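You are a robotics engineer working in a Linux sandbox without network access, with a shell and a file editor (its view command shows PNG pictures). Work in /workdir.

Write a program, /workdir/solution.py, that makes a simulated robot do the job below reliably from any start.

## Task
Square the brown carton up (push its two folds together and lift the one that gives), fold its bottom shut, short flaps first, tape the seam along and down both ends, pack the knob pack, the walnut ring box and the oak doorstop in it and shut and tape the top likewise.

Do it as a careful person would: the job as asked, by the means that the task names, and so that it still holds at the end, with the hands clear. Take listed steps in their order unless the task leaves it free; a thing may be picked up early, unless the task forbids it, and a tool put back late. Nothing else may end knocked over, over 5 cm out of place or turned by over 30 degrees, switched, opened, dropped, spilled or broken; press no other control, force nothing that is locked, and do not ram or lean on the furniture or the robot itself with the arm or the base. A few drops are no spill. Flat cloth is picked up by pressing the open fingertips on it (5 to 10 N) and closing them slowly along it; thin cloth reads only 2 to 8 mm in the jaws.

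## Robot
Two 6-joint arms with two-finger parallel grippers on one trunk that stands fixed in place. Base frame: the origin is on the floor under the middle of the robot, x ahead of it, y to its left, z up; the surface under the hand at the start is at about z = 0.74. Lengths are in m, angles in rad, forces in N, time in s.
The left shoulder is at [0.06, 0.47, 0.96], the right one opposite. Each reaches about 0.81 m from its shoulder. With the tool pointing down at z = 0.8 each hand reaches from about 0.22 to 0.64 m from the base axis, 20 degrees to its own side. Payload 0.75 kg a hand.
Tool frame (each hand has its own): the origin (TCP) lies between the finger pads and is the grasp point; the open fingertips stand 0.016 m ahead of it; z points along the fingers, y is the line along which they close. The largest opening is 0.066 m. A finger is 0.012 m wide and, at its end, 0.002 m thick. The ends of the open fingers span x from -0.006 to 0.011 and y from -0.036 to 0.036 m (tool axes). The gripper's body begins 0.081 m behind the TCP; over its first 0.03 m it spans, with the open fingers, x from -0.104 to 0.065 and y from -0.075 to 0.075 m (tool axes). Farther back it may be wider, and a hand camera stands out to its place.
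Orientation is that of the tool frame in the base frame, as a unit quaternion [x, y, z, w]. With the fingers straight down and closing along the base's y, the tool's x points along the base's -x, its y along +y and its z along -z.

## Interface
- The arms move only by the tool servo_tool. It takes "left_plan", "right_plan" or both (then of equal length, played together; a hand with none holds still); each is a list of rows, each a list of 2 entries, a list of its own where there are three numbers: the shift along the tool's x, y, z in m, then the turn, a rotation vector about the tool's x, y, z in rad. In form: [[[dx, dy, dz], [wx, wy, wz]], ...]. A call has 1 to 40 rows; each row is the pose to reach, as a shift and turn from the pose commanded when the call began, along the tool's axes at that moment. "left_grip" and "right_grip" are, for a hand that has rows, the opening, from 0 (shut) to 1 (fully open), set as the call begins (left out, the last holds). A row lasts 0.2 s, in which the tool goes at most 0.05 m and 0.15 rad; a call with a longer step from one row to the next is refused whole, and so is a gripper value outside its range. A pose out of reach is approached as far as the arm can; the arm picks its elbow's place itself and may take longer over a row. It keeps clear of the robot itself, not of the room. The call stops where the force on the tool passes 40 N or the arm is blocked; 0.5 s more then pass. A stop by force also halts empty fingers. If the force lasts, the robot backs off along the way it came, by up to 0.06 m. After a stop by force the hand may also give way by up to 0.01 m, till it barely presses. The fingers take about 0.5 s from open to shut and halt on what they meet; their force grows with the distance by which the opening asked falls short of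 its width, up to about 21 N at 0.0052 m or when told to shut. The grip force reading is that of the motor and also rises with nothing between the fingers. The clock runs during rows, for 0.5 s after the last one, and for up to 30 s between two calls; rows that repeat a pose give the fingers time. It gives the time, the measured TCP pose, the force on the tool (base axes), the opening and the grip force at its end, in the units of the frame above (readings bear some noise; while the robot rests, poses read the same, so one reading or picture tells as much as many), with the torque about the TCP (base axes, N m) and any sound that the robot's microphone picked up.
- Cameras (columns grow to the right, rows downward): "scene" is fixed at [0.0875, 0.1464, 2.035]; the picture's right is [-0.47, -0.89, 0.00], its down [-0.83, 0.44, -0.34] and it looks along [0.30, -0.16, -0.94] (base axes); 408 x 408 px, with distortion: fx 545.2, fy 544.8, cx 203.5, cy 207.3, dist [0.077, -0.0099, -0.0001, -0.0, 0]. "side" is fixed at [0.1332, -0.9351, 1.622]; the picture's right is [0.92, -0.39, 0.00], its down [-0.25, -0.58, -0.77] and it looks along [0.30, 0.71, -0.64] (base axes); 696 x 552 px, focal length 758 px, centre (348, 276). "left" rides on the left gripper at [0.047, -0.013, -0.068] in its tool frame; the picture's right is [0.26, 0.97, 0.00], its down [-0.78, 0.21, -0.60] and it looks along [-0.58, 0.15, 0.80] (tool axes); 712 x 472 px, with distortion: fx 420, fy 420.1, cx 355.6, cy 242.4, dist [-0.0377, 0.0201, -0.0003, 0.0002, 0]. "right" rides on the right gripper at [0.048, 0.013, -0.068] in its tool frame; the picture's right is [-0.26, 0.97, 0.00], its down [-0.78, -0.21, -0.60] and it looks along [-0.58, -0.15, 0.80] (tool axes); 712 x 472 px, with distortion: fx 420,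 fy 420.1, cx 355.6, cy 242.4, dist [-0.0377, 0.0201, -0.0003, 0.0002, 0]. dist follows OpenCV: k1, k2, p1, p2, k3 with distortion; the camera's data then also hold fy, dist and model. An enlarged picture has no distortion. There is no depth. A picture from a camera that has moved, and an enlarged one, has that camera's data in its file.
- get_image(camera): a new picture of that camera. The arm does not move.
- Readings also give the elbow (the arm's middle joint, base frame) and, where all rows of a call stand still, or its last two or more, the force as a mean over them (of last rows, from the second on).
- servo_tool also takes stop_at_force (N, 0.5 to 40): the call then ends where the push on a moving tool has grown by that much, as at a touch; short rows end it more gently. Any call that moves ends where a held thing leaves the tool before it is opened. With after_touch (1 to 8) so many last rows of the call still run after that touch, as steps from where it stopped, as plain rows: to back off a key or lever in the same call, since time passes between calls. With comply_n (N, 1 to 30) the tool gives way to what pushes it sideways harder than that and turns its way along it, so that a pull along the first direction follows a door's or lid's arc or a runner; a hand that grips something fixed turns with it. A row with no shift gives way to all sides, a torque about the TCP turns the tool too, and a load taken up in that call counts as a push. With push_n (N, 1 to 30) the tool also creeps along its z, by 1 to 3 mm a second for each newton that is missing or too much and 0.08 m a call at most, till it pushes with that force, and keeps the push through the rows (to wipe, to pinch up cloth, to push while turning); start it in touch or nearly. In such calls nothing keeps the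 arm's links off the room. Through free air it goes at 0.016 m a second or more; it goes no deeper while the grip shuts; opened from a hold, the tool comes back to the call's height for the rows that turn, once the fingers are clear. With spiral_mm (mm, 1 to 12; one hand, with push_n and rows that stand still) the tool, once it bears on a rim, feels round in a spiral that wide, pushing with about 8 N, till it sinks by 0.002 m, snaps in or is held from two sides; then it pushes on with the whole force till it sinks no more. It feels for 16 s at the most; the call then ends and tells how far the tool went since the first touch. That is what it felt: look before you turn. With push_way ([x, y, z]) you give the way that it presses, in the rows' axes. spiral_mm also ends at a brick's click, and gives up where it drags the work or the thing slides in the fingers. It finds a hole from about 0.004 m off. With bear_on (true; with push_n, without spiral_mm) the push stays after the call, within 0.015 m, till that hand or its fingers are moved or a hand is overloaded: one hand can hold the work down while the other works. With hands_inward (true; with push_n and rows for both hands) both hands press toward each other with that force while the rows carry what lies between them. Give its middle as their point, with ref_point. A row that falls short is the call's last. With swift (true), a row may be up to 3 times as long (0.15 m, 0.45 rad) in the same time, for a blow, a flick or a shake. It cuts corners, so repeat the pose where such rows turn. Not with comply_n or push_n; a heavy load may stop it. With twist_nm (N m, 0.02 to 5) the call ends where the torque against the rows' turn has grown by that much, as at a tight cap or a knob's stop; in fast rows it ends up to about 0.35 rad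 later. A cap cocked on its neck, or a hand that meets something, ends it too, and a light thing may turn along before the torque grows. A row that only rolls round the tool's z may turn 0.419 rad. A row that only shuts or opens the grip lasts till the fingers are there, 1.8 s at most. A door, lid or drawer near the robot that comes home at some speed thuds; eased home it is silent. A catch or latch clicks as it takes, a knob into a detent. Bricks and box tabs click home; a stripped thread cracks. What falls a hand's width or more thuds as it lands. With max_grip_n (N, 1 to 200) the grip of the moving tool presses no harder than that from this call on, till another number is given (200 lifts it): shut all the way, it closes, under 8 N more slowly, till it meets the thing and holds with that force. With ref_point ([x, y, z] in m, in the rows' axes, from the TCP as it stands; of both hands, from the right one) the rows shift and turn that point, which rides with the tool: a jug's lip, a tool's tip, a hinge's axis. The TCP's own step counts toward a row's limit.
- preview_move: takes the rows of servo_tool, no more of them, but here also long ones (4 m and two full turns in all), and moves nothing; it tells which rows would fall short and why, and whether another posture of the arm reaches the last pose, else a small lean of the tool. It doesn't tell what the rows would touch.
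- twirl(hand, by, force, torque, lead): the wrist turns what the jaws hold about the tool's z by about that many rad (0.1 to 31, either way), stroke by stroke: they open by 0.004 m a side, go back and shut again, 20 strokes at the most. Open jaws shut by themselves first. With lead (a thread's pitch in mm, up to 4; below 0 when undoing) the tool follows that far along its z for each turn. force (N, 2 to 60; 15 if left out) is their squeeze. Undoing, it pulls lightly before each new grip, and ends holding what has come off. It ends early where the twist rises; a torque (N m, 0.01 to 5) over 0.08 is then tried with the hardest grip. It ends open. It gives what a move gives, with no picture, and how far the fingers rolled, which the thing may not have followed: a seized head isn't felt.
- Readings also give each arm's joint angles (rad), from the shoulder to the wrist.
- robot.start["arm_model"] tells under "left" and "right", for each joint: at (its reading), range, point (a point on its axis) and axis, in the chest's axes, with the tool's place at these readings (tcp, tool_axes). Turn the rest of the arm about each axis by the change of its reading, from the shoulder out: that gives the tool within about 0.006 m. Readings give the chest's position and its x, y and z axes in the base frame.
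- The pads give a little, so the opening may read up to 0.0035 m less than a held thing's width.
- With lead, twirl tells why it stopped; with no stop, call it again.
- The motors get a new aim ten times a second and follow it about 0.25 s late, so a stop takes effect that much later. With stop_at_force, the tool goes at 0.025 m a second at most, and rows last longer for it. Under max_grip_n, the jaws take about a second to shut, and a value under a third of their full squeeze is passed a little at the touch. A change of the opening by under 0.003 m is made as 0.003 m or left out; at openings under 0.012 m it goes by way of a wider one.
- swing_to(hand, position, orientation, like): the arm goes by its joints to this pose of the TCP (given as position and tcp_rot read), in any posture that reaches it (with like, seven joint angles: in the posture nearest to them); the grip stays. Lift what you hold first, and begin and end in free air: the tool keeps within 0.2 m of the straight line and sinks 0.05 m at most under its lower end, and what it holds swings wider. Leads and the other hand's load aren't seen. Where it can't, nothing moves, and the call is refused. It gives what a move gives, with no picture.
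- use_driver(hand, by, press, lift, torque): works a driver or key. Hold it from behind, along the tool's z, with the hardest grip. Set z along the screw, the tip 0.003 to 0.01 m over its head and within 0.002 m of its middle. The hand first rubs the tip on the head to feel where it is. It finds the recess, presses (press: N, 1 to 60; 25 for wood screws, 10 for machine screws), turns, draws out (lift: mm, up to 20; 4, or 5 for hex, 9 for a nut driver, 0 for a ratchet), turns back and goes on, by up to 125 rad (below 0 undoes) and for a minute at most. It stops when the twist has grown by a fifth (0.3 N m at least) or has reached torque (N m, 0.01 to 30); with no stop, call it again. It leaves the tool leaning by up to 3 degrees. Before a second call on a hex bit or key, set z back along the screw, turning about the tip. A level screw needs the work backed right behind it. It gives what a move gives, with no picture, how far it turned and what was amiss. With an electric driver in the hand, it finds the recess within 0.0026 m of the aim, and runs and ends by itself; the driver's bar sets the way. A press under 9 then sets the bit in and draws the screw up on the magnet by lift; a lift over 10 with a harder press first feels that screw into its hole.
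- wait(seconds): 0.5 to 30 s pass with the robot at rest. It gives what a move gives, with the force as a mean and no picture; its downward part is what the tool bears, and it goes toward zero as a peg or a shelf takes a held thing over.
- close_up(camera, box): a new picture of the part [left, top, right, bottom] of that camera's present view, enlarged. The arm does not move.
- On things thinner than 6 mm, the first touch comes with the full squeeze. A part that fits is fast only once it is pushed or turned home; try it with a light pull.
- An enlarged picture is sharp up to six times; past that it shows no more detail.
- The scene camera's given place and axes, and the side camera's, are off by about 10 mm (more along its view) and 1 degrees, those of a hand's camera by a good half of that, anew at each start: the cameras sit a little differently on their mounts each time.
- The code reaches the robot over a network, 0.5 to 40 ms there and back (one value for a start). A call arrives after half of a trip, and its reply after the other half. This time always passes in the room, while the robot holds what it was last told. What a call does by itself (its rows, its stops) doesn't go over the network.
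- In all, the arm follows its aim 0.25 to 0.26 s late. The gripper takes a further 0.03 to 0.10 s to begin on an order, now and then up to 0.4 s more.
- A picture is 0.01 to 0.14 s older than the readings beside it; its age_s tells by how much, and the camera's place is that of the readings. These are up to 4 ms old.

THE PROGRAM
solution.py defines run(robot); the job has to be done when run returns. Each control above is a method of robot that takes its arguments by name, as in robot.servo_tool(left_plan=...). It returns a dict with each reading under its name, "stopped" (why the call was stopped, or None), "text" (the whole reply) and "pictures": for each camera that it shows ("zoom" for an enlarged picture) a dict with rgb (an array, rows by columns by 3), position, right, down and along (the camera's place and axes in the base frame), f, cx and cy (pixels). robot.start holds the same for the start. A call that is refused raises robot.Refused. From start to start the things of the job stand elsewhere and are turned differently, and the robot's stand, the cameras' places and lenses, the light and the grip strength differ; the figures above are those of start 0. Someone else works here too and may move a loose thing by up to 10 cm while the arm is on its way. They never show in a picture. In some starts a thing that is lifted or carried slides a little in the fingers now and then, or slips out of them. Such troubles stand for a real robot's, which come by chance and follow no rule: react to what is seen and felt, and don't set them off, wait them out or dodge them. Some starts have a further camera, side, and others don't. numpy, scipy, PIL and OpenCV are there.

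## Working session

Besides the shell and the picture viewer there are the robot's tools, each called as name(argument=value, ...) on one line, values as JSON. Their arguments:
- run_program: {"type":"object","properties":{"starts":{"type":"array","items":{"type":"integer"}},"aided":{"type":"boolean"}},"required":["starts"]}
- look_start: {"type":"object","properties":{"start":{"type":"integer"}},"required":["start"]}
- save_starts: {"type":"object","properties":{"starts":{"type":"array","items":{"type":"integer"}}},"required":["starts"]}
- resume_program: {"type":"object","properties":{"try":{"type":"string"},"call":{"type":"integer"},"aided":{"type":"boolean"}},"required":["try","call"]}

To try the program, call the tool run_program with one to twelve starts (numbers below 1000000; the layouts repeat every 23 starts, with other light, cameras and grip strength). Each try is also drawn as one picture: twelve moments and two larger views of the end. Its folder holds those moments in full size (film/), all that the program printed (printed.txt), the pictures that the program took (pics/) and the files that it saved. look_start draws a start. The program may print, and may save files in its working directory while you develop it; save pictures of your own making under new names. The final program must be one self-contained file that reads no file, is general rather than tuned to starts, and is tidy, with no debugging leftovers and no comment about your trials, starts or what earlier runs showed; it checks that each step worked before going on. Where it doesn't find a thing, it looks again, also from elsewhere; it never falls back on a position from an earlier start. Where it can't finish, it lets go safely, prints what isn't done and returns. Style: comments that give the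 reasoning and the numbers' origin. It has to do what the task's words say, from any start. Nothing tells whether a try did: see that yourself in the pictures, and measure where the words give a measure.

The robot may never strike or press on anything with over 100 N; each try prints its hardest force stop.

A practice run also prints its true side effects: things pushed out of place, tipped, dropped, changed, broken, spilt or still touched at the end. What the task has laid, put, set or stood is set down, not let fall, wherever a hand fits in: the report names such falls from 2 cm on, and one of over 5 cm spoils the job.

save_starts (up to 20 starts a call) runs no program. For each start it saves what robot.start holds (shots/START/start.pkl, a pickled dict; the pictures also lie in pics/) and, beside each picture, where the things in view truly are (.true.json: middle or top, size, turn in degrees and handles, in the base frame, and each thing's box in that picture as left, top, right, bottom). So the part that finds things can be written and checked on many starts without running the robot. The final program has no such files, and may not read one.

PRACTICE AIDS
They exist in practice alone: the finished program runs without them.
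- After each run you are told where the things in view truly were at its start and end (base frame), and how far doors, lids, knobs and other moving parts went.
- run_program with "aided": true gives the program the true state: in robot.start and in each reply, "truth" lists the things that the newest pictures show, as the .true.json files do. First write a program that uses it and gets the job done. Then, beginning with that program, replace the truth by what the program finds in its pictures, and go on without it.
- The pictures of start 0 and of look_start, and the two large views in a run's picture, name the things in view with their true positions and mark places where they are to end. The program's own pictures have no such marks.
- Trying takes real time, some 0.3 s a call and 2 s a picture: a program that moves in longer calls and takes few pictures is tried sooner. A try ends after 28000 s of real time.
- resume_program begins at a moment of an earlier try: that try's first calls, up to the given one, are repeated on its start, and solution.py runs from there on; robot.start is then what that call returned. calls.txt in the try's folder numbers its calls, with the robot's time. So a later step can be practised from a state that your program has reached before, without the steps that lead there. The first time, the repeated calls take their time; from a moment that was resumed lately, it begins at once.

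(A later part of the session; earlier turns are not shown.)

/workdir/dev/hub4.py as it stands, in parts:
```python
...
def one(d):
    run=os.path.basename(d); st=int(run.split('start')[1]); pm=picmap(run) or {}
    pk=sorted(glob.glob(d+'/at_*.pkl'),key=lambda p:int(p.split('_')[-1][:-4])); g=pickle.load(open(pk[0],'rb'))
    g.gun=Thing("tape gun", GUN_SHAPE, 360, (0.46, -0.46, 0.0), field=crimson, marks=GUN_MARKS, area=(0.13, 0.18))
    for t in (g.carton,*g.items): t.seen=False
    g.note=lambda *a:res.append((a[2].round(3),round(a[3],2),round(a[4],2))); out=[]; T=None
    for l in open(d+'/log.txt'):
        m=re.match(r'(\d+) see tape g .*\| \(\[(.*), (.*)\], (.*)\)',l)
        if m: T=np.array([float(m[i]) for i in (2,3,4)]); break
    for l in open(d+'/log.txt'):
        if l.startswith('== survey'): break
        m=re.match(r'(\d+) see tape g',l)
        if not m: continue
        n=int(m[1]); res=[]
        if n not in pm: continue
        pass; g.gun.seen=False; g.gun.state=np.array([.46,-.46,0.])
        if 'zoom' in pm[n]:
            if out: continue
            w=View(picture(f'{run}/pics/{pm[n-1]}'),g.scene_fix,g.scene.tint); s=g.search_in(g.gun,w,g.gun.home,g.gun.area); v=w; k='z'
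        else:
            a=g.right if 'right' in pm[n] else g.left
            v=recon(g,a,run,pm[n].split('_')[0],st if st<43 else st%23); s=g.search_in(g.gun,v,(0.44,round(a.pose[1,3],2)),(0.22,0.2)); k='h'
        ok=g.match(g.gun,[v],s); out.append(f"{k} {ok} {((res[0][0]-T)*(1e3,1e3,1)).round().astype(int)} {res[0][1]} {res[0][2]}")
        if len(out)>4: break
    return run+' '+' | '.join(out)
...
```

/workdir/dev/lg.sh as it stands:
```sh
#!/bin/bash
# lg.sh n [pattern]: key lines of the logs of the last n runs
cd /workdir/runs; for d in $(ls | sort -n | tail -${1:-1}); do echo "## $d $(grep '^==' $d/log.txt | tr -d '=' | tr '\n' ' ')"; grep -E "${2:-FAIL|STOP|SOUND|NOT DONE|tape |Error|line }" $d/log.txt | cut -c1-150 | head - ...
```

View /workdir/dev/m.png

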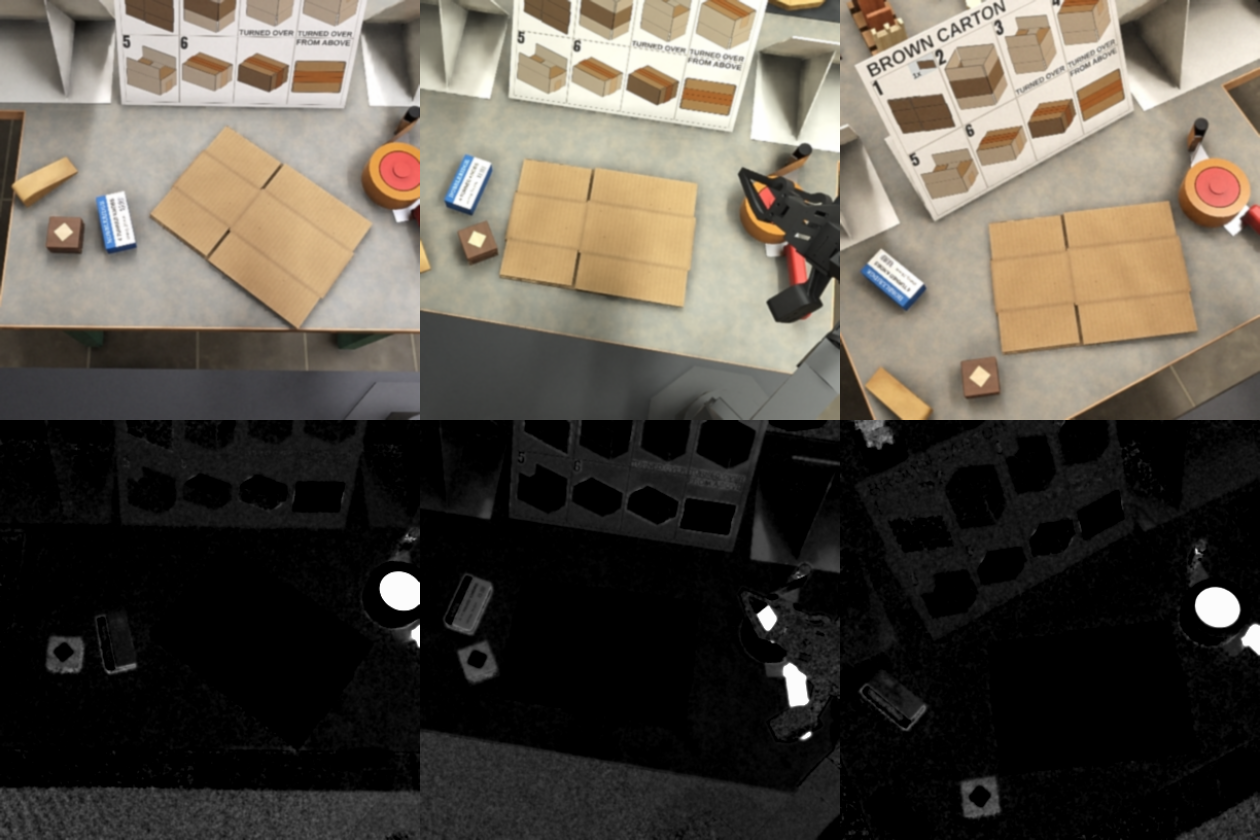

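```bash
cd /workdir/dev; sed -i "s/        if n not in pm: continue/        if n not in pm: n-=1\n        if n not in pm: continue/" hub4.py; OMP_NUM_THREADS=1 python3 hub4.py 2>&1 | grep "| h"; cp -r ../src src_099b
```

```text
096_start23 z True [ 0 -2  1] 0.93 1.0 | h True [ 2 -1  1] 0.95 1.0
096_start32 z False [  4  34 -53] 0.35 0.89 | h True [ 2 -4  0] 0.94 0.93
096_start33 z True [ 1 -2  0] 0.89 1.0 | h True [-1 -3  0] 0.93 1.0
096_start37 z True [4 2 1] 0.95 1.0 | h True [1 1 1] 0.94 1.0
096_start38 z True [0 1 1] 0.95 1.0 | h True [3 2 1] 0.96 1.0 | h False [4 4 0] 0.92 0.43 | h True [3 0 0] 0.89 0.83 | h False [-157  441   46] 0.14 0.93
096_start39 z False [-6 -9 -2] 0.33 1.0 | h True [-11 -11  -1] 0.89 0.84 | h True [-11 -10  -1] 0.98 1.0
096_start40 z True [7 3 1] 0.94 1.0 | h True [9 5 1] 0.98 1.0
099_start32 z False [ 77   2 137] 0.59 0.59 | h True [ 2 -4  0] 0.93 0.94
099_start39 z False [-7 -8 -1] 0.37 1.0 | h True [-11 -10  -1] 0.89 0.87
099_start45 z True [-2 -3  1] 0.94 1.0 | h True [ 0 -3  0] 0.98 1.0 | h True [ 0 -2  0] 0.93 0.78 | h True [ 0 -4  0] 0.89 0.76 | h False [-77 118 123] 0.0 0.15
099_start47 z False [ 10  43 -83] 0.42 1.0 | h True [-8 -8 -1] 0.96 1.0
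```

run_program(starts=[28,32,38,42,43,45,48,49,50,51,52,53], aided=true)

```text
start 28: the program ran to its end; ended at 1562 s after 885 calls; force stops 0; side effects: none; picture: runs/100_start28/film.png
truly, at the start (base frame, m): brown carton middle [0.408, -0.118, 0.742], turned -118.0 degrees; knob pack middle [0.563, 0.187, 0.756], turned -176.0 degrees; brown carton inside top [0.371, -0.098, 0.808], turned -118.0 degrees; walnut ring box middle [0.391, 0.209, 0.759], turned -65.0 degrees; oak doorstop middle [0.446, 0.09, 0.757], turned 39.0 degrees; brown carton left bottom flap middle [0.354, -0.055, 0.748], turned to 0.0 degrees (shut 90.0, open 0.0); brown carton front bottom flap middle [0.336, -0.08, 0.742], turned to 0.0 degrees (shut 90.0, open 0.0); brown carton back bottom flap middle [0.274, -0.194, 0.75], turned to 0.0 degrees (shut 90.0, open 0.0); brown carton left wall middle [0.422, -0.092, 0.748], turned to 2.0 degrees (shut 90.0, open 0.0); brown carton right bottom flap middle [0.264, -0.222, 0.744], turned to -0.0 degrees (shut 90.0, open 0.0); brown carton back wall middle [0.346, -0.232, 0.75], turned to 178.0 degrees (shut 90.0, open 0.0); brown carton right wall middle [0.331, -0.259, 0.744], turned to 2.0 degrees (shut 90.0, open 0.0); brown carton left top flap middle [0.49, -0.129, 0.748], turned to 0.0 degrees (shut 90.0, open 0.0); brown carton front top flap middle [0.479, -0.157, 0.742], turned to 0.0 degrees (shut 90.0, open 0.0); brown carton back top flap middle [0.417, -0.271, 0.75], turned to 0.0 degrees (shut 90.0, open 0.0); brown carton right top flap middle [0.4, -0.296, 0.744], turned to -0.0 degrees (shut 90.0, open 0.0)
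truly, at the end (base frame, m): brown carton middle [0.328, -0.094, 0.79], turned 145.0 degrees; knob pack middle [0.408, -0.073, 0.763], turned 57.0 degrees; brown carton inside top [0.365, -0.04, 0.748], turned 145.0 degrees; walnut ring box middle [0.378, -0.01, 0.763], turned -34.0 degrees; oak doorstop middle [0.32, -0.003, 0.764], turned 53.0 degrees; red tape gun middle [0.422, -0.408, 0.769], turned 16.0 degrees
truly, parts that move: brown carton left bottom flap turns from 90 (shut) to 0 (open) degrees: 0 at the start, -9.7 to 147.6 on the way, 89.7 at the end; brown carton front bottom flap turns from 90 (shut) to 0 (open) degrees: 0 at the start, -0.1 to 90.5 on the way, 90 at the end; brown carton back bottom flap turns from 90 (shut) to 0 (open) degrees: 0 at the start, -0.9 to 90.4 on the way, 90 at the end; brown carton left wall turns from 90 (shut) to 0 (open) degrees: 2 at the start, 2 to 135 on the way, 87.7 at the end; brown carton right bottom flap turns from 90 (shut) to 0 (open) degrees: -0 at the start, -12.4 to 147.2 on the way, 89.7 at the end; brown carton back wall turns from 90 (shut) to 0 (open) degrees: 178 at the start, 45 to 178 on the way, 92.3 at the end; brown carton right wall turns from 90 (shut) to 0 (open) degrees: 2 at the start, 2 to 135 on the way, 87.7 at the end; brown carton left top flap turns from 90 (shut) to 0 (open) degrees: 0 at the start, 0 to 145.3 on the way, 90 at the end

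start 32: the program ran to its end; ended at 1504 s after 835 calls; force stops 0; side effects: none; picture: runs/100_start32/film.png
truly, at the start (base frame, m): brown carton middle [0.473, -0.233, 0.742], turned -128.0 degrees; knob pack middle [0.423, -0.036, 0.756], turned 14.0 degrees; brown carton inside top [0.44, -0.207, 0.808], turned -128.0 degrees; walnut ring box middle [0.398, 0.048, 0.759], turned -91.0 degrees; oak doorstop middle [0.503, 0.094, 0.757], turned 129.0 degrees; brown carton back wall middle [0.394, -0.336, 0.75], turned to 178.0 degrees (shut 90.0, open 0.0); brown carton right wall middle [0.375, -0.36, 0.744], turned to 2.0 degrees (shut 90.0, open 0.0); brown carton back top flap middle [0.458, -0.386, 0.75], turned to 0.0 degrees (shut 90.0, open 0.0); brown carton back bottom flap middle [0.329, -0.286, 0.75], turned to 0.0 degrees (shut 90.0, open 0.0); brown carton right top flap middle [0.437, -0.407, 0.744], turned to -0.0 degrees (shut 90.0, open 0.0); brown carton right bottom flap middle [0.314, -0.312, 0.744], turned to -0.0 degrees (shut 90.0, open 0.0); brown carton front top flap middle [0.538, -0.283, 0.742], turned to 0.0 degrees (shut 90.0, open 0.0); red tape gun middle [0.475, -0.539, 0.769], turned 11.0 degrees; brown carton left wall middle [0.492, -0.209, 0.748], turned to 2.0 degrees (shut 90.0, open 0.0); brown carton front bottom flap middle [0.409, -0.183, 0.742], turned to 0.0 degrees (shut 90.0, open 0.0); brown carton left top flap middle [0.553, -0.257, 0.748], turned to 0.0 degrees (shut 90.0, open 0.0)
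truly, at the end (base frame, m): brown carton middle [0.32, -0.091, 0.79], turned 145.0 degrees; knob pack middle [0.405, -0.057, 0.763], turned 56.0 degrees; brown carton inside top [0.359, -0.037, 0.748], turned 145.0 degrees; walnut ring box middle [0.37, -0.009, 0.763], turned -124.0 degrees; oak doorstop middle [0.307, -0.005, 0.764], turned -124.0 degrees; red tape gun middle [0.474, -0.536, 0.769], turned 10.0 degrees
truly, parts that move: brown carton back wall turns from 90 (shut) to 0 (open) degrees: 178 at the start, 45 to 178 on the way, 92.7 at the end; brown carton right wall turns from 90 (shut) to 0 (open) degrees: 2 at the start, 2 to 135 on the way, 87.3 at the end; brown carton back top flap turns from 90 (shut) to 0 (open) degrees: 0 at the start, -1.9 to 90.4 on the way, 90.4 at the end; brown carton back bottom flap turns from 90 (shut) to 0 (open) degrees: 0 at the start, 0 to 90.4 on the way, 90 at the end; brown carton right top flap turns from 90 (shut) to 0 (open) degrees: -0 at the start, -0 to 142.2 on the way, 90 at the end; brown carton right bottom flap turns from 90 (shut) to 0 (open) degrees: -0 at the start, -9.6 to 147 on the way, 89.7 at the end; brown carton front top flap turns from 90 (shut) to 0 (open) degrees: 0 at the start, -0.9 to 90.4 on the way, 90.3 at the end; brown carton left wall turns from 90 (shut) to 0 (open) degrees: 2 at the start, 2 to 135 on the way, 87.3 at the end

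start 38: the program ran to its end; ended at 1556 s after 828 calls; force stops 0; side effects: none; picture: runs/100_start38/film.png
truly, at the start (base frame, m): brown carton middle [0.475, -0.118, 0.742], turned -103.0 degrees; knob pack middle [0.572, 0.123, 0.756], turned 60.0 degrees; brown carton inside top [0.434, -0.109, 0.808], turned -103.0 degrees; walnut ring box middle [0.322, 0.053, 0.759], turned 0.0 degrees; oak doorstop middle [0.476, 0.123, 0.757], turned -94.0 degrees; brown carton left bottom flap middle [0.406, -0.072, 0.748], turned to 0.0 degrees (shut 90.0, open 0.0); brown carton front bottom flap middle [0.396, -0.101, 0.742], turned to 0.0 degrees (shut 90.0, open 0.0); brown carton left wall middle [0.482, -0.089, 0.748], turned to 2.0 degrees (shut 90.0, open 0.0); brown carton back bottom flap middle [0.368, -0.228, 0.75], turned to 0.0 degrees (shut 90.0, open 0.0); brown carton right bottom flap middle [0.365, -0.258, 0.744], turned to -0.0 degrees (shut 90.0, open 0.0); brown carton back wall middle [0.447, -0.245, 0.75], turned to 178.0 degrees (shut 90.0, open 0.0); brown carton right wall middle [0.44, -0.275, 0.744], turned to 2.0 degrees (shut 90.0, open 0.0); brown carton left top flap middle [0.557, -0.106, 0.748], turned to 0.0 degrees (shut 90.0, open 0.0); brown carton front top flap middle [0.555, -0.136, 0.742], turned to 0.0 degrees (shut 90.0, open 0.0); brown carton back top flap middle [0.526, -0.263, 0.75], turned to 0.0 degrees (shut 90.0, open 0.0); brown carton right top flap middle [0.516, -0.291, 0.744], turned to -0.0 degrees (shut 90.0, open 0.0)
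truly, at the end (base frame, m): brown carton middle [0.327, -0.091, 0.79], turned 146.0 degrees; knob pack middle [0.402, -0.072, 0.763], turned 53.0 degrees; brown carton inside top [0.364, -0.036, 0.748], turned 146.0 degrees; walnut ring box middle [0.343, -0.06, 0.764], turned -125.0 degrees; oak doorstop middle [0.312, -0.005, 0.764], turned -122.0 degrees; red tape gun middle [0.464, -0.438, 0.769], turned 17.0 degrees
truly, parts that move: brown carton left bottom flap turns from 90 (shut) to 0 (open) degrees: 0 at the start, -12.1 to 147.7 on the way, 89.7 at the end; brown carton front bottom flap turns from 90 (shut) to 0 (open) degrees: 0 at the start, 0 to 90.4 on the way, 90 at the end; brown carton left wall turns from 90 (shut) to 0 (open) degrees: 2 at the start, 2 to 135 on the way, 87 at the end; brown carton back bottom flap turns from 90 (shut) to 0 (open) degrees: 0 at the start, 0 to 90.4 on the way, 90 at the end; brown carton right bottom flap turns from 90 (shut) to 0 (open) degrees: -0 at the start, -9.8 to 147.2 on the way, 89.7 at the end; brown carton back wall turns from 90 (shut) to 0 (open) degrees: 178 at the start, 45 to 178 on the way, 93 at the end; brown carton right wall turns from 90 (shut) to 0 (open) degrees: 2 at the start, 2 to 135 on the way, 87 at the end; brown carton left top flap turns from 90 (shut) to 0 (open) degrees: 0 at the start, 0 to 145.5 on the way, 90.1 at the end

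start 42: the program ran to its end; ended at 1491 s after 810 calls; force stops 0; side effects: none; picture: runs/100_start42/film.png
truly, at the start (base frame, m): brown carton middle [0.467, -0.131, 0.742], turned -105.0 degrees; knob pack middle [0.501, 0.054, 0.756], turned -122.0 degrees; brown carton inside top [0.427, -0.12, 0.808], turned -105.0 degrees; walnut ring box middle [0.586, 0.173, 0.759], turned 112.0 degrees; oak doorstop middle [0.45, 0.17, 0.757], turned -4.0 degrees; brown carton back bottom flap middle [0.356, -0.236, 0.75], turned to 0.0 degrees (shut 90.0, open 0.0); brown carton front bottom flap middle [0.389, -0.11, 0.742], turned to 0.0 degrees (shut 90.0, open 0.0); brown carton left bottom flap middle [0.4, -0.082, 0.748], turned to 0.0 degrees (shut 90.0, open 0.0); brown carton right bottom flap middle [0.352, -0.266, 0.744], turned to -0.0 degrees (shut 90.0, open 0.0); brown carton back wall middle [0.435, -0.257, 0.75], turned to 178.0 degrees (shut 90.0, open 0.0); brown carton left wall middle [0.475, -0.102, 0.748], turned to 2.0 degrees (shut 90.0, open 0.0); brown carton right wall middle [0.427, -0.286, 0.744], turned to 2.0 degrees (shut 90.0, open 0.0); brown carton back top flap middle [0.513, -0.277, 0.75], turned to 0.0 degrees (shut 90.0, open 0.0); brown carton left top flap middle [0.55, -0.121, 0.748], turned to 0.0 degrees (shut 90.0, open 0.0); brown carton front top flap middle [0.546, -0.151, 0.742], turned to 0.0 degrees (shut 90.0, open 0.0); brown carton right top flap middle [0.502, -0.305, 0.744], turned to -0.0 degrees (shut 90.0, open 0.0)
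truly, at the end (base frame, m): brown carton middle [0.326, -0.094, 0.79], turned 145.0 degrees; knob pack middle [0.412, -0.061, 0.763], turned -125.0 degrees; brown carton inside top [0.365, -0.04, 0.748], turned 145.0 degrees; walnut ring box middle [0.34, -0.063, 0.764], turned -35.0 degrees; oak doorstop middle [0.316, -0.007, 0.764], turned -122.0 degrees; red tape gun middle [0.483, -0.462, 0.769], turned 10.0 degrees
truly, parts that move: brown carton back bottom flap turns from 90 (shut) to 0 (open) degrees: 0 at the start, 0 to 90.4 on the way, 90 at the end; brown carton front bottom flap turns from 90 (shut) to 0 (open) degrees: 0 at the start, 0 to 90.4 on the way, 90 at the end; brown carton left bottom flap turns from 90 (shut) to 0 (open) degrees: 0 at the start, -11 to 148 on the way, 89.7 at the end; brown carton right bottom flap turns from 90 (shut) to 0 (open) degrees: -0 at the start, -10.9 to 147.5 on the way, 89.7 at the end; brown carton back wall turns from 90 (shut) to 0 (open) degrees: 178 at the start, 45 to 178 on the way, 92.9 at the end; brown carton left wall turns from 90 (shut) to 0 (open) degrees: 2 at the start, 2 to 135 on the way, 87.1 at the end; brown carton right wall turns from 90 (shut) to 0 (open) degrees: 2 at the start, 2 to 135 on the way, 87.1 at the end; brown carton back top flap turns from 90 (shut) to 0 (open) degrees: 0 at the start, -1.2 to 90.4 on the way, 90.4 at the end

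start 43: the program ran to its end; ended at 1584 s after 880 calls; force stops 0; side effects: none; picture: runs/100_start43/film.png
truly, at the start (base frame, m): brown carton middle [0.44, -0.14, 0.742], turned -90.0 degrees; knob pack middle [0.612, -0.049, 0.756], turned 121.0 degrees; brown carton inside top [0.398, -0.14, 0.808], turned -90.0 degrees; walnut ring box middle [0.323, 0.123, 0.759], turned 63.0 degrees; oak doorstop middle [0.546, 0.146, 0.757], turned 141.0 degrees; brown carton back bottom flap middle [0.359, -0.27, 0.75], turned to 0.0 degrees (shut 90.0, open 0.0); brown carton back wall middle [0.44, -0.27, 0.75], turned to 178.0 degrees (shut 90.0, open 0.0); brown carton right bottom flap middle [0.362, -0.3, 0.744], turned to -0.0 degrees (shut 90.0, open 0.0); brown carton front bottom flap middle [0.359, -0.14, 0.742], turned to 0.0 degrees (shut 90.0, open 0.0); brown carton left bottom flap middle [0.363, -0.11, 0.748], turned to 0.0 degrees (shut 90.0, open 0.0); brown carton right wall middle [0.44, -0.3, 0.744], turned to 2.0 degrees (shut 90.0, open 0.0); brown carton left wall middle [0.44, -0.11, 0.748], turned to 2.0 degrees (shut 90.0, open 0.0); brown carton back top flap middle [0.521, -0.27, 0.75], turned to 0.0 degrees (shut 90.0, open 0.0); brown carton right top flap middle [0.517, -0.3, 0.744], turned to -0.0 degrees (shut 90.0, open 0.0); brown carton front top flap middle [0.521, -0.14, 0.742], turned to 0.0 degrees (shut 90.0, open 0.0); brown carton left top flap middle [0.517, -0.11, 0.748], turned to 0.0 degrees (shut 90.0, open 0.0)
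truly, at the end (base frame, m): brown carton middle [0.326, -0.089, 0.79], turned 146.0 degrees; knob pack middle [0.416, -0.056, 0.763], turned -123.0 degrees; brown carton inside top [0.363, -0.034, 0.748], turned 146.0 degrees; walnut ring box middle [0.376, -0.007, 0.764], turned -37.0 degrees; oak doorstop middle [0.312, -0.006, 0.764], turned -124.0 degrees; red tape gun middle [0.491, -0.51, 0.769], turned 10.0 degrees
truly, parts that move: brown carton back bottom flap turns from 90 (shut) to 0 (open) degrees: 0 at the start, 0 to 90.4 on the way, 90 at the end; brown carton back wall turns from 90 (shut) to 0 (open) degrees: 178 at the start, 45 to 178 on the way, 92.4 at the end; brown carton right bottom flap turns from 90 (shut) to 0 (open) degrees: -0 at the start, -11.4 to 147.4 on the way, 89.7 at the end; brown carton front bottom flap turns from 90 (shut) to 0 (open) degrees: 0 at the start, 0 to 90.4 on the way, 90 at the end; brown carton left bottom flap turns from 90 (shut) to 0 (open) degrees: 0 at the start, -12.2 to 147.2 on the way, 89.7 at the end; brown carton right wall turns from 90 (shut) to 0 (open) degrees: 2 at the start, 2 to 135 on the way, 87.6 at the end; brown carton left wall turns from 90 (shut) to 0 (open) degrees: 2 at the start, 2 to 135 on the way, 87.6 at the end; brown carton back top flap turns from 90 (shut) to 0 (open) degrees: 0 at the start, -1.4 to 90.4 on the way, 90.4 at the end

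start 45: the program ran to its end; ended at 1612 s after 905 calls; force stops 4, the hardest at 48 N; side effects: none; picture: runs/100_start45/film.png
truly, at the start (base frame, m): brown carton middle [0.39, -0.124, 0.742], turned -98.0 degrees; knob pack middle [0.551, 0.024, 0.756], turned 0.0 degrees; brown carton inside top [0.349, -0.118, 0.808], turned -98.0 degrees; walnut ring box middle [0.576, 0.191, 0.759], turned -159.0 degrees; oak doorstop middle [0.368, 0.101, 0.757], turned -85.0 degrees; brown carton front bottom flap middle [0.31, -0.113, 0.742], turned to 0.0 degrees (shut 90.0, open 0.0); brown carton back bottom flap middle [0.292, -0.241, 0.75], turned to 0.0 degrees (shut 90.0, open 0.0); brown carton left bottom flap middle [0.318, -0.083, 0.748], turned to 0.0 degrees (shut 90.0, open 0.0); brown carton back wall middle [0.373, -0.253, 0.75], turned to 178.0 degrees (shut 90.0, open 0.0); brown carton left wall middle [0.395, -0.094, 0.748], turned to 2.0 degrees (shut 90.0, open 0.0); brown carton right bottom flap middle [0.292, -0.272, 0.744], turned to -0.0 degrees (shut 90.0, open 0.0); brown carton right wall middle [0.368, -0.283, 0.744], turned to 2.0 degrees (shut 90.0, open 0.0); brown carton left top flap middle [0.471, -0.105, 0.748], turned to 0.0 degrees (shut 90.0, open 0.0); brown carton front top flap middle [0.471, -0.135, 0.742], turned to 0.0 degrees (shut 90.0, open 0.0); brown carton back top flap middle [0.453, -0.264, 0.75], turned to 0.0 degrees (shut 90.0, open 0.0); brown carton right top flap middle [0.445, -0.293, 0.744], turned to -0.0 degrees (shut 90.0, open 0.0)
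truly, at the end (base frame, m): brown carton middle [0.302, 0.062, 0.79], turned 92.0 degrees; knob pack middle [0.377, -0.001, 0.763], turned 5.0 degrees; brown carton inside top [0.368, 0.065, 0.748], turned 92.0 degrees; walnut ring box middle [0.341, 0.062, 0.762], turned 5.0 degrees; oak doorstop middle [0.37, 0.113, 0.764], turned 179.0 degrees; red tape gun middle [0.461, -0.428, 0.769], turned 22.0 degrees
truly, parts that move: brown carton front bottom flap turns from 90 (shut) to 0 (open) degrees: 0 at the start, -1.5 to 90.5 on the way, 89.8 at the end; brown carton back bottom flap turns from 90 (shut) to 0 (open) degrees: 0 at the start, -1.5 to 90.4 on the way, 90 at the end; brown carton left bottom flap turns from 90 (shut) to 0 (open) degrees: 0 at the start, -12 to 147.8 on the way, 89.6 at the end; brown carton back wall turns from 90 (shut) to 0 (open) degrees: 178 at the start, 45 to 178 on the way, 92.9 at the end; brown carton left wall turns from 90 (shut) to 0 (open) degrees: 2 at the start, 2 to 135 on the way, 87.1 at the end; brown carton right bottom flap turns from 90 (shut) to 0 (open) degrees: -0 at the start, -11.5 to 147.6 on the way, 89.6 at the end; brown carton right wall turns from 90 (shut) to 0 (open) degrees: 2 at the start, 2 to 135 on the way, 87.1 at the end; brown carton left top flap turns from 90 (shut) to 0 (open) degrees: 0 at the start, 0 to 3.1 on the way, 1.4 at the end

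start 48: the program ran to its end; ended at 1415 s after 761 calls; force stops 0; side effects: none; picture: runs/100_start48/film.png
truly, at the start (base frame, m): brown carton middle [0.352, -0.09, 0.742], turned -94.0 degrees; knob pack middle [0.533, 0.064, 0.756], turned 8.0 degrees; brown carton inside top [0.31, -0.087, 0.808], turned -94.0 degrees; walnut ring box middle [0.395, 0.084, 0.759], turned -30.0 degrees; oak doorstop middle [0.358, 0.196, 0.757], turned 122.0 degrees; brown carton back wall middle [0.343, -0.219, 0.75], turned to 178.0 degrees (shut 90.0, open 0.0); brown carton back top flap middle [0.424, -0.225, 0.75], turned to 0.0 degrees (shut 90.0, open 0.0); brown carton front top flap middle [0.433, -0.096, 0.742], turned to 0.0 degrees (shut 90.0, open 0.0); brown carton left wall middle [0.354, -0.06, 0.748], turned to 2.0 degrees (shut 90.0, open 0.0); brown carton left top flap middle [0.431, -0.065, 0.748], turned to 0.0 degrees (shut 90.0, open 0.0); brown carton back bottom flap middle [0.262, -0.213, 0.75], turned to 0.0 degrees (shut 90.0, open 0.0); brown carton front bottom flap middle [0.271, -0.084, 0.742], turned to 0.0 degrees (shut 90.0, open 0.0); brown carton left bottom flap middle [0.277, -0.054, 0.748], turned to 0.0 degrees (shut 90.0, open 0.0); carton leaflet middle [0.709, -0.167, 0.873], turned -90.0 degrees; red tape gun middle [0.415, -0.451, 0.769], turned 17.0 degrees
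truly, at the end (base frame, m): brown carton middle [0.323, -0.092, 0.79], turned 142.0 degrees; knob pack middle [0.402, -0.078, 0.763], turned -130.0 degrees; brown carton inside top [0.364, -0.04, 0.748], turned 142.0 degrees; walnut ring box middle [0.38, -0.008, 0.763], turned 52.0 degrees; oak doorstop middle [0.313, -0.008, 0.764], turned -125.0 degrees; red tape gun middle [0.395, -0.549, 0.766], turned 150.0 degrees
truly, parts that move: brown carton back wall turns from 90 (shut) to 0 (open) degrees: 178 at the start, 45 to 178 on the way, 93 at the end; brown carton back top flap turns from 90 (shut) to 0 (open) degrees: 0 at the start, -0.8 to 90.4 on the way, 48.9 at the end; brown carton front top flap turns from 90 (shut) to 0 (open) degrees: 0 at the start, -1.2 to 90.4 on the way, 53.2 at the end; brown carton left wall turns from 90 (shut) to 0 (open) degrees: 2 at the start, 2 to 135 on the way, 87 at the end; brown carton left top flap turns from 90 (shut) to 0 (open) degrees: 0 at the start, 0 to 145.4 on the way, 88.6 at the end; brown carton back bottom flap turns from 90 (shut) to 0 (open) degrees: 0 at the start, 0 to 90.4 on the way, 90 at the end; brown carton front bottom flap turns from 90 (shut) to 0 (open) degrees: 0 at the start, 0 to 90.4 on the way, 90.1 at the end; brown carton left bottom flap turns from 90 (shut) to 0 (open) degrees: 0 at the start, -11.3 to 147.8 on the way, 89.7 at the end

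start 49: the program ran to its end; ended at 1565 s after 834 calls; force stops 0; side effects: none; picture: runs/100_start49/film.png
truly, at the start (base frame, m): brown carton middle [0.499, -0.115, 0.742], turned -101.0 degrees; knob pack middle [0.5, 0.044, 0.756], turned -12.0 degrees; brown carton inside top [0.458, -0.107, 0.808], turned -101.0 degrees; walnut ring box middle [0.314, 0.145, 0.759], turned -36.0 degrees; oak doorstop middle [0.473, 0.19, 0.757], turned 162.0 degrees; brown carton back bottom flap middle [0.394, -0.227, 0.75], turned to 0.0 degrees (shut 90.0, open 0.0); brown carton back wall middle [0.474, -0.243, 0.75], turned to 178.0 degrees (shut 90.0, open 0.0); brown carton front bottom flap middle [0.42, -0.099, 0.742], turned to 0.0 degrees (shut 90.0, open 0.0); brown carton left bottom flap middle [0.429, -0.071, 0.748], turned to 0.0 degrees (shut 90.0, open 0.0); brown carton left wall middle [0.505, -0.086, 0.748], turned to 2.0 degrees (shut 90.0, open 0.0); brown carton back top flap middle [0.554, -0.259, 0.75], turned to 0.0 degrees (shut 90.0, open 0.0); brown carton front top flap middle [0.579, -0.131, 0.742], turned to 0.0 degrees (shut 90.0, open 0.0); red tape gun middle [0.467, -0.42, 0.769], turned 6.0 degrees; brown carton left top flap middle [0.581, -0.101, 0.748], turned to 0.0 degrees (shut 90.0, open 0.0); carton leaflet middle [0.761, -0.153, 0.873], turned -92.0 degrees
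truly, at the end (base frame, m): brown carton middle [0.328, -0.094, 0.79], turned 145.0 degrees; knob pack middle [0.407, -0.079, 0.763], turned -123.0 degrees; brown carton inside top [0.367, -0.039, 0.748], turned 145.0 degrees; walnut ring box middle [0.344, -0.063, 0.764], turned -124.0 degrees; oak doorstop middle [0.316, -0.01, 0.764], turned -120.0 degrees; red tape gun middle [0.463, -0.418, 0.769], turned 11.0 degrees
truly, parts that move: brown carton back bottom flap turns from 90 (shut) to 0 (open) degrees: 0 at the start, -1.1 to 90.4 on the way, 90 at the end; brown carton back wall turns from 90 (shut) to 0 (open) degrees: 178 at the start, 45 to 178 on the way, 93 at the end; brown carton front bottom flap turns from 90 (shut) to 0 (open) degrees: 0 at the start, -0.5 to 90.4 on the way, 90 at the end; brown carton left bottom flap turns from 90 (shut) to 0 (open) degrees: 0 at the start, -12.7 to 147 on the way, 89.7 at the end; brown carton left wall turns from 90 (shut) to 0 (open) degrees: 2 at the start, 2 to 135 on the way, 87 at the end; brown carton back top flap turns from 90 (shut) to 0 (open) degrees: 0 at the start, -0.9 to 90.4 on the way, 90.4 at the end; brown carton front top flap turns from 90 (shut) to 0 (open) degrees: 0 at the start, -1.6 to 90.4 on the way, 90.3 at the end; brown carton left top flap turns from 90 (shut) to 0 (open) degrees: 0 at the start, 0 to 145.5 on the way, 90 at the end

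start 50: the program ran to its end; ended at 1551 s after 828 calls; force stops 0; side effects: none; picture: runs/100_start50/film.png
truly, at the start (base frame, m): brown carton middle [0.466, -0.102, 0.742], turned -105.0 degrees; knob pack middle [0.434, 0.086, 0.756], turned 160.0 degrees; brown carton inside top [0.426, -0.091, 0.808], turned -105.0 degrees; walnut ring box middle [0.313, -0.013, 0.759], turned -89.0 degrees; oak doorstop middle [0.51, 0.171, 0.757], turned 7.0 degrees; brown carton back bottom flap middle [0.354, -0.206, 0.75], turned to 0.0 degrees (shut 90.0, open 0.0); brown carton left bottom flap middle [0.4, -0.052, 0.748], turned to 0.0 degrees (shut 90.0, open 0.0); brown carton right bottom flap middle [0.35, -0.236, 0.744], turned to -0.0 degrees (shut 90.0, open 0.0); brown carton front bottom flap middle [0.388, -0.08, 0.742], turned to 0.0 degrees (shut 90.0, open 0.0); brown carton back wall middle [0.432, -0.227, 0.75], turned to 178.0 degrees (shut 90.0, open 0.0); brown carton right wall middle [0.424, -0.256, 0.744], turned to 2.0 degrees (shut 90.0, open 0.0); brown carton left wall middle [0.474, -0.073, 0.748], turned to 2.0 degrees (shut 90.0, open 0.0); brown carton back top flap middle [0.511, -0.249, 0.75], turned to 0.0 degrees (shut 90.0, open 0.0); brown carton right top flap middle [0.499, -0.277, 0.744], turned to -0.0 degrees (shut 90.0, open 0.0); brown carton left top flap middle [0.549, -0.093, 0.748], turned to 0.0 degrees (shut 90.0, open 0.0); brown carton front top flap middle [0.545, -0.123, 0.742], turned to 0.0 degrees (shut 90.0, open 0.0)
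truly, at the end (base frame, m): brown carton middle [0.322, -0.094, 0.79], turned 146.0 degrees; knob pack middle [0.409, -0.063, 0.763], turned -125.0 degrees; brown carton inside top [0.36, -0.039, 0.748], turned 146.0 degrees; walnut ring box middle [0.371, -0.011, 0.763], turned -35.0 degrees; oak doorstop middle [0.309, -0.011, 0.764], turned -122.0 degrees; red tape gun middle [0.457, -0.461, 0.769], turned 14.0 degrees
truly, parts that move: brown carton back bottom flap turns from 90 (shut) to 0 (open) degrees: 0 at the start, 0 to 90.4 on the way, 90 at the end; brown carton left bottom flap turns from 90 (shut) to 0 (open) degrees: 0 at the start, -12.7 to 148 on the way, 89.7 at the end; brown carton right bottom flap turns from 90 (shut) to 0 (open) degrees: -0 at the start, -10.9 to 147.3 on the way, 89.7 at the end; brown carton front bottom flap turns from 90 (shut) to 0 (open) degrees: 0 at the start, -0.7 to 90.4 on the way, 90 at the end; brown carton back wall turns from 90 (shut) to 0 (open) degrees: 178 at the start, 45 to 178 on the way, 92.7 at the end; brown carton right wall turns from 90 (shut) to 0 (open) degrees: 2 at the start, 2 to 135 on the way, 87.3 at the end; brown carton left wall turns from 90 (shut) to 0 (open) degrees: 2 at the start, 2 to 135 on the way, 87.3 at the end; brown carton back top flap turns from 90 (shut) to 0 (open) degrees: 0 at the start, -0.7 to 90.4 on the way, 90.4 at the end

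start 51: the program ran to its end; ended at 1521 s after 821 calls; force stops 0; side effects: none; picture: runs/100_start51/film.png
truly, at the start (base frame, m): brown carton middle [0.408, -0.118, 0.742], turned -118.0 degrees; knob pack middle [0.563, 0.187, 0.756], turned -176.0 degrees; brown carton inside top [0.371, -0.098, 0.808], turned -118.0 degrees; walnut ring box middle [0.391, 0.209, 0.759], turned -65.0 degrees; oak doorstop middle [0.446, 0.09, 0.757], turned 39.0 degrees; brown carton left bottom flap middle [0.354, -0.055, 0.748], turned to 0.0 degrees (shut 90.0, open 0.0); brown carton front bottom flap middle [0.336, -0.08, 0.742], turned to 0.0 degrees (shut 90.0, open 0.0); brown carton left wall middle [0.422, -0.092, 0.748], turned to 2.0 degrees (shut 90.0, open 0.0); brown carton back bottom flap middle [0.274, -0.194, 0.75], turned to 0.0 degrees (shut 90.0, open 0.0); brown carton back wall middle [0.346, -0.232, 0.75], turned to 178.0 degrees (shut 90.0, open 0.0); brown carton left top flap middle [0.49, -0.129, 0.748], turned to 0.0 degrees (shut 90.0, open 0.0); brown carton front top flap middle [0.479, -0.157, 0.742], turned to 0.0 degrees (shut 90.0, open 0.0); brown carton back top flap middle [0.417, -0.271, 0.75], turned to 0.0 degrees (shut 90.0, open 0.0); red tape gun middle [0.424, -0.414, 0.769], turned 10.0 degrees; carton leaflet middle [0.735, -0.159, 0.873], turned -93.0 degrees
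truly, at the end (base frame, m): brown carton middle [0.326, -0.097, 0.79], turned 145.0 degrees; knob pack middle [0.398, -0.082, 0.763], turned 56.0 degrees; brown carton inside top [0.364, -0.042, 0.748], turned 145.0 degrees; walnut ring box middle [0.378, -0.012, 0.763], turned 54.0 degrees; oak doorstop middle [0.315, -0.002, 0.764], turned 55.0 degrees; red tape gun middle [0.426, -0.412, 0.769], turned 13.0 degrees
truly, parts that move: brown carton left bottom flap turns from 90 (shut) to 0 (open) degrees: 0 at the start, -10.8 to 147.4 on the way, 89.7 at the end; brown carton front bottom flap turns from 90 (shut) to 0 (open) degrees: 0 at the start, 0 to 90.5 on the way, 90 at the end; brown carton left wall turns from 90 (shut) to 0 (open) degrees: 2 at the start, 2 to 135 on the way, 87.2 at the end; brown carton back bottom flap turns from 90 (shut) to 0 (open) degrees: 0 at the start, 0 to 90.4 on the way, 90 at the end; brown carton back wall turns from 90 (shut) to 0 (open) degrees: 178 at the start, 45 to 178 on the way, 92.8 at the end; brown carton left top flap turns from 90 (shut) to 0 (open) degrees: 0 at the start, 0 to 145.4 on the way, 90.1 at the end; brown carton front top flap turns from 90 (shut) to 0 (open) degrees: 0 at the start, -1 to 90.4 on the way, 90.3 at the end; brown carton back top flap turns from 90 (shut) to 0 (open) degrees: 0 at the start, 0 to 90.4 on the way, 90.4 at the end

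start 52: the program ran to its end; ended at 2284 s after 1309 calls; force stops 0; side effects: none; picture: runs/100_start52/film.png
truly, at the start (base frame, m): brown carton middle [0.321, -0.143, 0.742], turned -101.0 degrees; knob pack middle [0.517, -0.065, 0.756], turned -52.0 degrees; brown carton inside top [0.28, -0.135, 0.808], turned -101.0 degrees; walnut ring box middle [0.358, 0.026, 0.759], turned 142.0 degrees; oak doorstop middle [0.488, 0.101, 0.757], turned -169.0 degrees; brown carton back top flap middle [0.376, -0.286, 0.75], turned to 0.0 degrees (shut 90.0, open 0.0); brown carton left wall middle [0.327, -0.114, 0.748], turned to 2.0 degrees (shut 90.0, open 0.0); brown carton left bottom flap middle [0.251, -0.099, 0.748], turned to 0.0 degrees (shut 90.0, open 0.0); brown carton back wall middle [0.297, -0.271, 0.75], turned to 178.0 degrees (shut 90.0, open 0.0); brown carton front top flap middle [0.401, -0.159, 0.742], turned to 0.0 degrees (shut 90.0, open 0.0); brown carton left top flap middle [0.403, -0.128, 0.748], turned to 0.0 degrees (shut 90.0, open 0.0); brown carton front bottom flap middle [0.241, -0.128, 0.742], turned to 0.0 degrees (shut 90.0, open 0.0); brown carton back bottom flap middle [0.217, -0.255, 0.75], turned to 0.0 degrees (shut 90.0, open 0.0); carton leaflet middle [0.706, -0.254, 0.873], turned -90.0 degrees; red tape gun middle [0.415, -0.544, 0.769], turned 15.0 degrees; drawer leaflet middle [0.711, 0.2, 0.873], turned 90.0 degrees
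truly, at the end (base frame, m): brown carton middle [0.323, -0.081, 0.79], turned 145.0 degrees; knob pack middle [0.412, -0.05, 0.763], turned -124.0 degrees; brown carton inside top [0.361, -0.026, 0.748], turned 145.0 degrees; walnut ring box middle [0.374, -0.001, 0.763], turned 54.0 degrees; oak doorstop middle [0.315, 0.009, 0.764], turned 51.0 degrees; red tape gun middle [0.416, -0.54, 0.769], turned 18.0 degrees
truly, parts that move: brown carton back top flap turns from 90 (shut) to 0 (open) degrees: 0 at the start, -0.6 to 90.4 on the way, 89 at the end; brown carton left wall turns from 90 (shut) to 0 (open) degrees: 2 at the start, 2 to 135 on the way, 87 at the end; brown carton left bottom flap turns from 90 (shut) to 0 (open) degrees: 0 at the start, -13.2 to 147.6 on the way, 89.7 at the end; brown carton back wall turns from 90 (shut) to 0 (open) degrees: 178 at the start, 45 to 178 on the way, 93 at the end; brown carton front top flap turns from 90 (shut) to 0 (open) degrees: 0 at the start, -2.2 to 90.4 on the way, 90.2 at the end; brown carton left top flap turns from 90 (shut) to 0 (open) degrees: 0 at the start, 0 to 145.4 on the way, 89.9 at the end; brown carton front bottom flap turns from 90 (shut) to 0 (open) degrees: 0 at the start, -0.7 to 90.4 on the way, 90 at the end; brown carton back bottom flap turns from 90 (shut) to 0 (open) degrees: 0 at the start, -1.5 to 90.4 on the way, 90 at the end

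start 53: the program ran to its end; ended at 1555 s after 868 calls; force stops 0; side effects: none; picture: runs/100_start53/film.png
truly, at the start (base frame, m): brown carton middle [0.39, -0.14, 0.742], turned -90.0 degrees; knob pack middle [0.458, 0.028, 0.756], turned 169.0 degrees; brown carton inside top [0.348, -0.14, 0.808], turned -90.0 degrees; walnut ring box middle [0.327, 0.149, 0.759], turned -8.0 degrees; oak doorstop middle [0.481, 0.117, 0.757], turned -165.0 degrees; brown carton back wall middle [0.39, -0.27, 0.75], turned to 178.0 degrees (shut 90.0, open 0.0); brown carton back bottom flap middle [0.309, -0.27, 0.75], turned to 0.0 degrees (shut 90.0, open 0.0); brown carton back top flap middle [0.471, -0.27, 0.75], turned to 0.0 degrees (shut 90.0, open 0.0); brown carton left wall middle [0.39, -0.11, 0.748], turned to 2.0 degrees (shut 90.0, open 0.0); brown carton front bottom flap middle [0.309, -0.14, 0.742], turned to 0.0 degrees (shut 90.0, open 0.0); brown carton front top flap middle [0.471, -0.14, 0.742], turned to 0.0 degrees (shut 90.0, open 0.0); brown carton left bottom flap middle [0.313, -0.11, 0.748], turned to 0.0 degrees (shut 90.0, open 0.0); brown carton left top flap middle [0.467, -0.11, 0.748], turned to 0.0 degrees (shut 90.0, open 0.0); carton leaflet middle [0.719, -0.205, 0.873], turned -90.0 degrees; red tape gun middle [0.434, -0.511, 0.769], turned 10.0 degrees
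truly, at the end (base frame, m): brown carton middle [0.324, -0.094, 0.79], turned 146.0 degrees; knob pack middle [0.417, -0.064, 0.763], turned -126.0 degrees; brown carton inside top [0.362, -0.039, 0.748], turned 146.0 degrees; walnut ring box middle [0.377, -0.013, 0.763], turned 56.0 degrees; oak doorstop middle [0.315, -0.011, 0.764], turned -120.0 degrees; red tape gun middle [0.433, -0.513, 0.769], turned 9.0 degrees
truly, parts that move: brown carton back wall turns from 90 (shut) to 0 (open) degrees: 178 at the start, 45 to 178 on the way, 90.8 at the end; brown carton back bottom flap turns from 90 (shut) to 0 (open) degrees: 0 at the start, -1.9 to 90.6 on the way, 90 at the end; brown carton back top flap turns from 90 (shut) to 0 (open) degrees: 0 at the start, -2.3 to 90.5 on the way, 90.5 at the end; brown carton left wall turns from 90 (shut) to 0 (open) degrees: 2 at the start, 2 to 135 on the way, 89.2 at the end; brown carton front bottom flap turns from 90 (shut) to 0 (open) degrees: 0 at the start, -1.5 to 90.6 on the way, 90 at the end; brown carton front top flap turns from 90 (shut) to 0 (open) degrees: 0 at the start, -1.8 to 90.6 on the way, 90.5 at the end; brown carton left bottom flap turns from 90 (shut) to 0 (open) degrees: 0 at the start, -12.6 to 147.8 on the way, 89.7 at the end; brown carton left top flap turns from 90 (shut) to 0 (open) degrees: 0 at the start, -0.1 to 145.2 on the way, 91.9 at the end
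```

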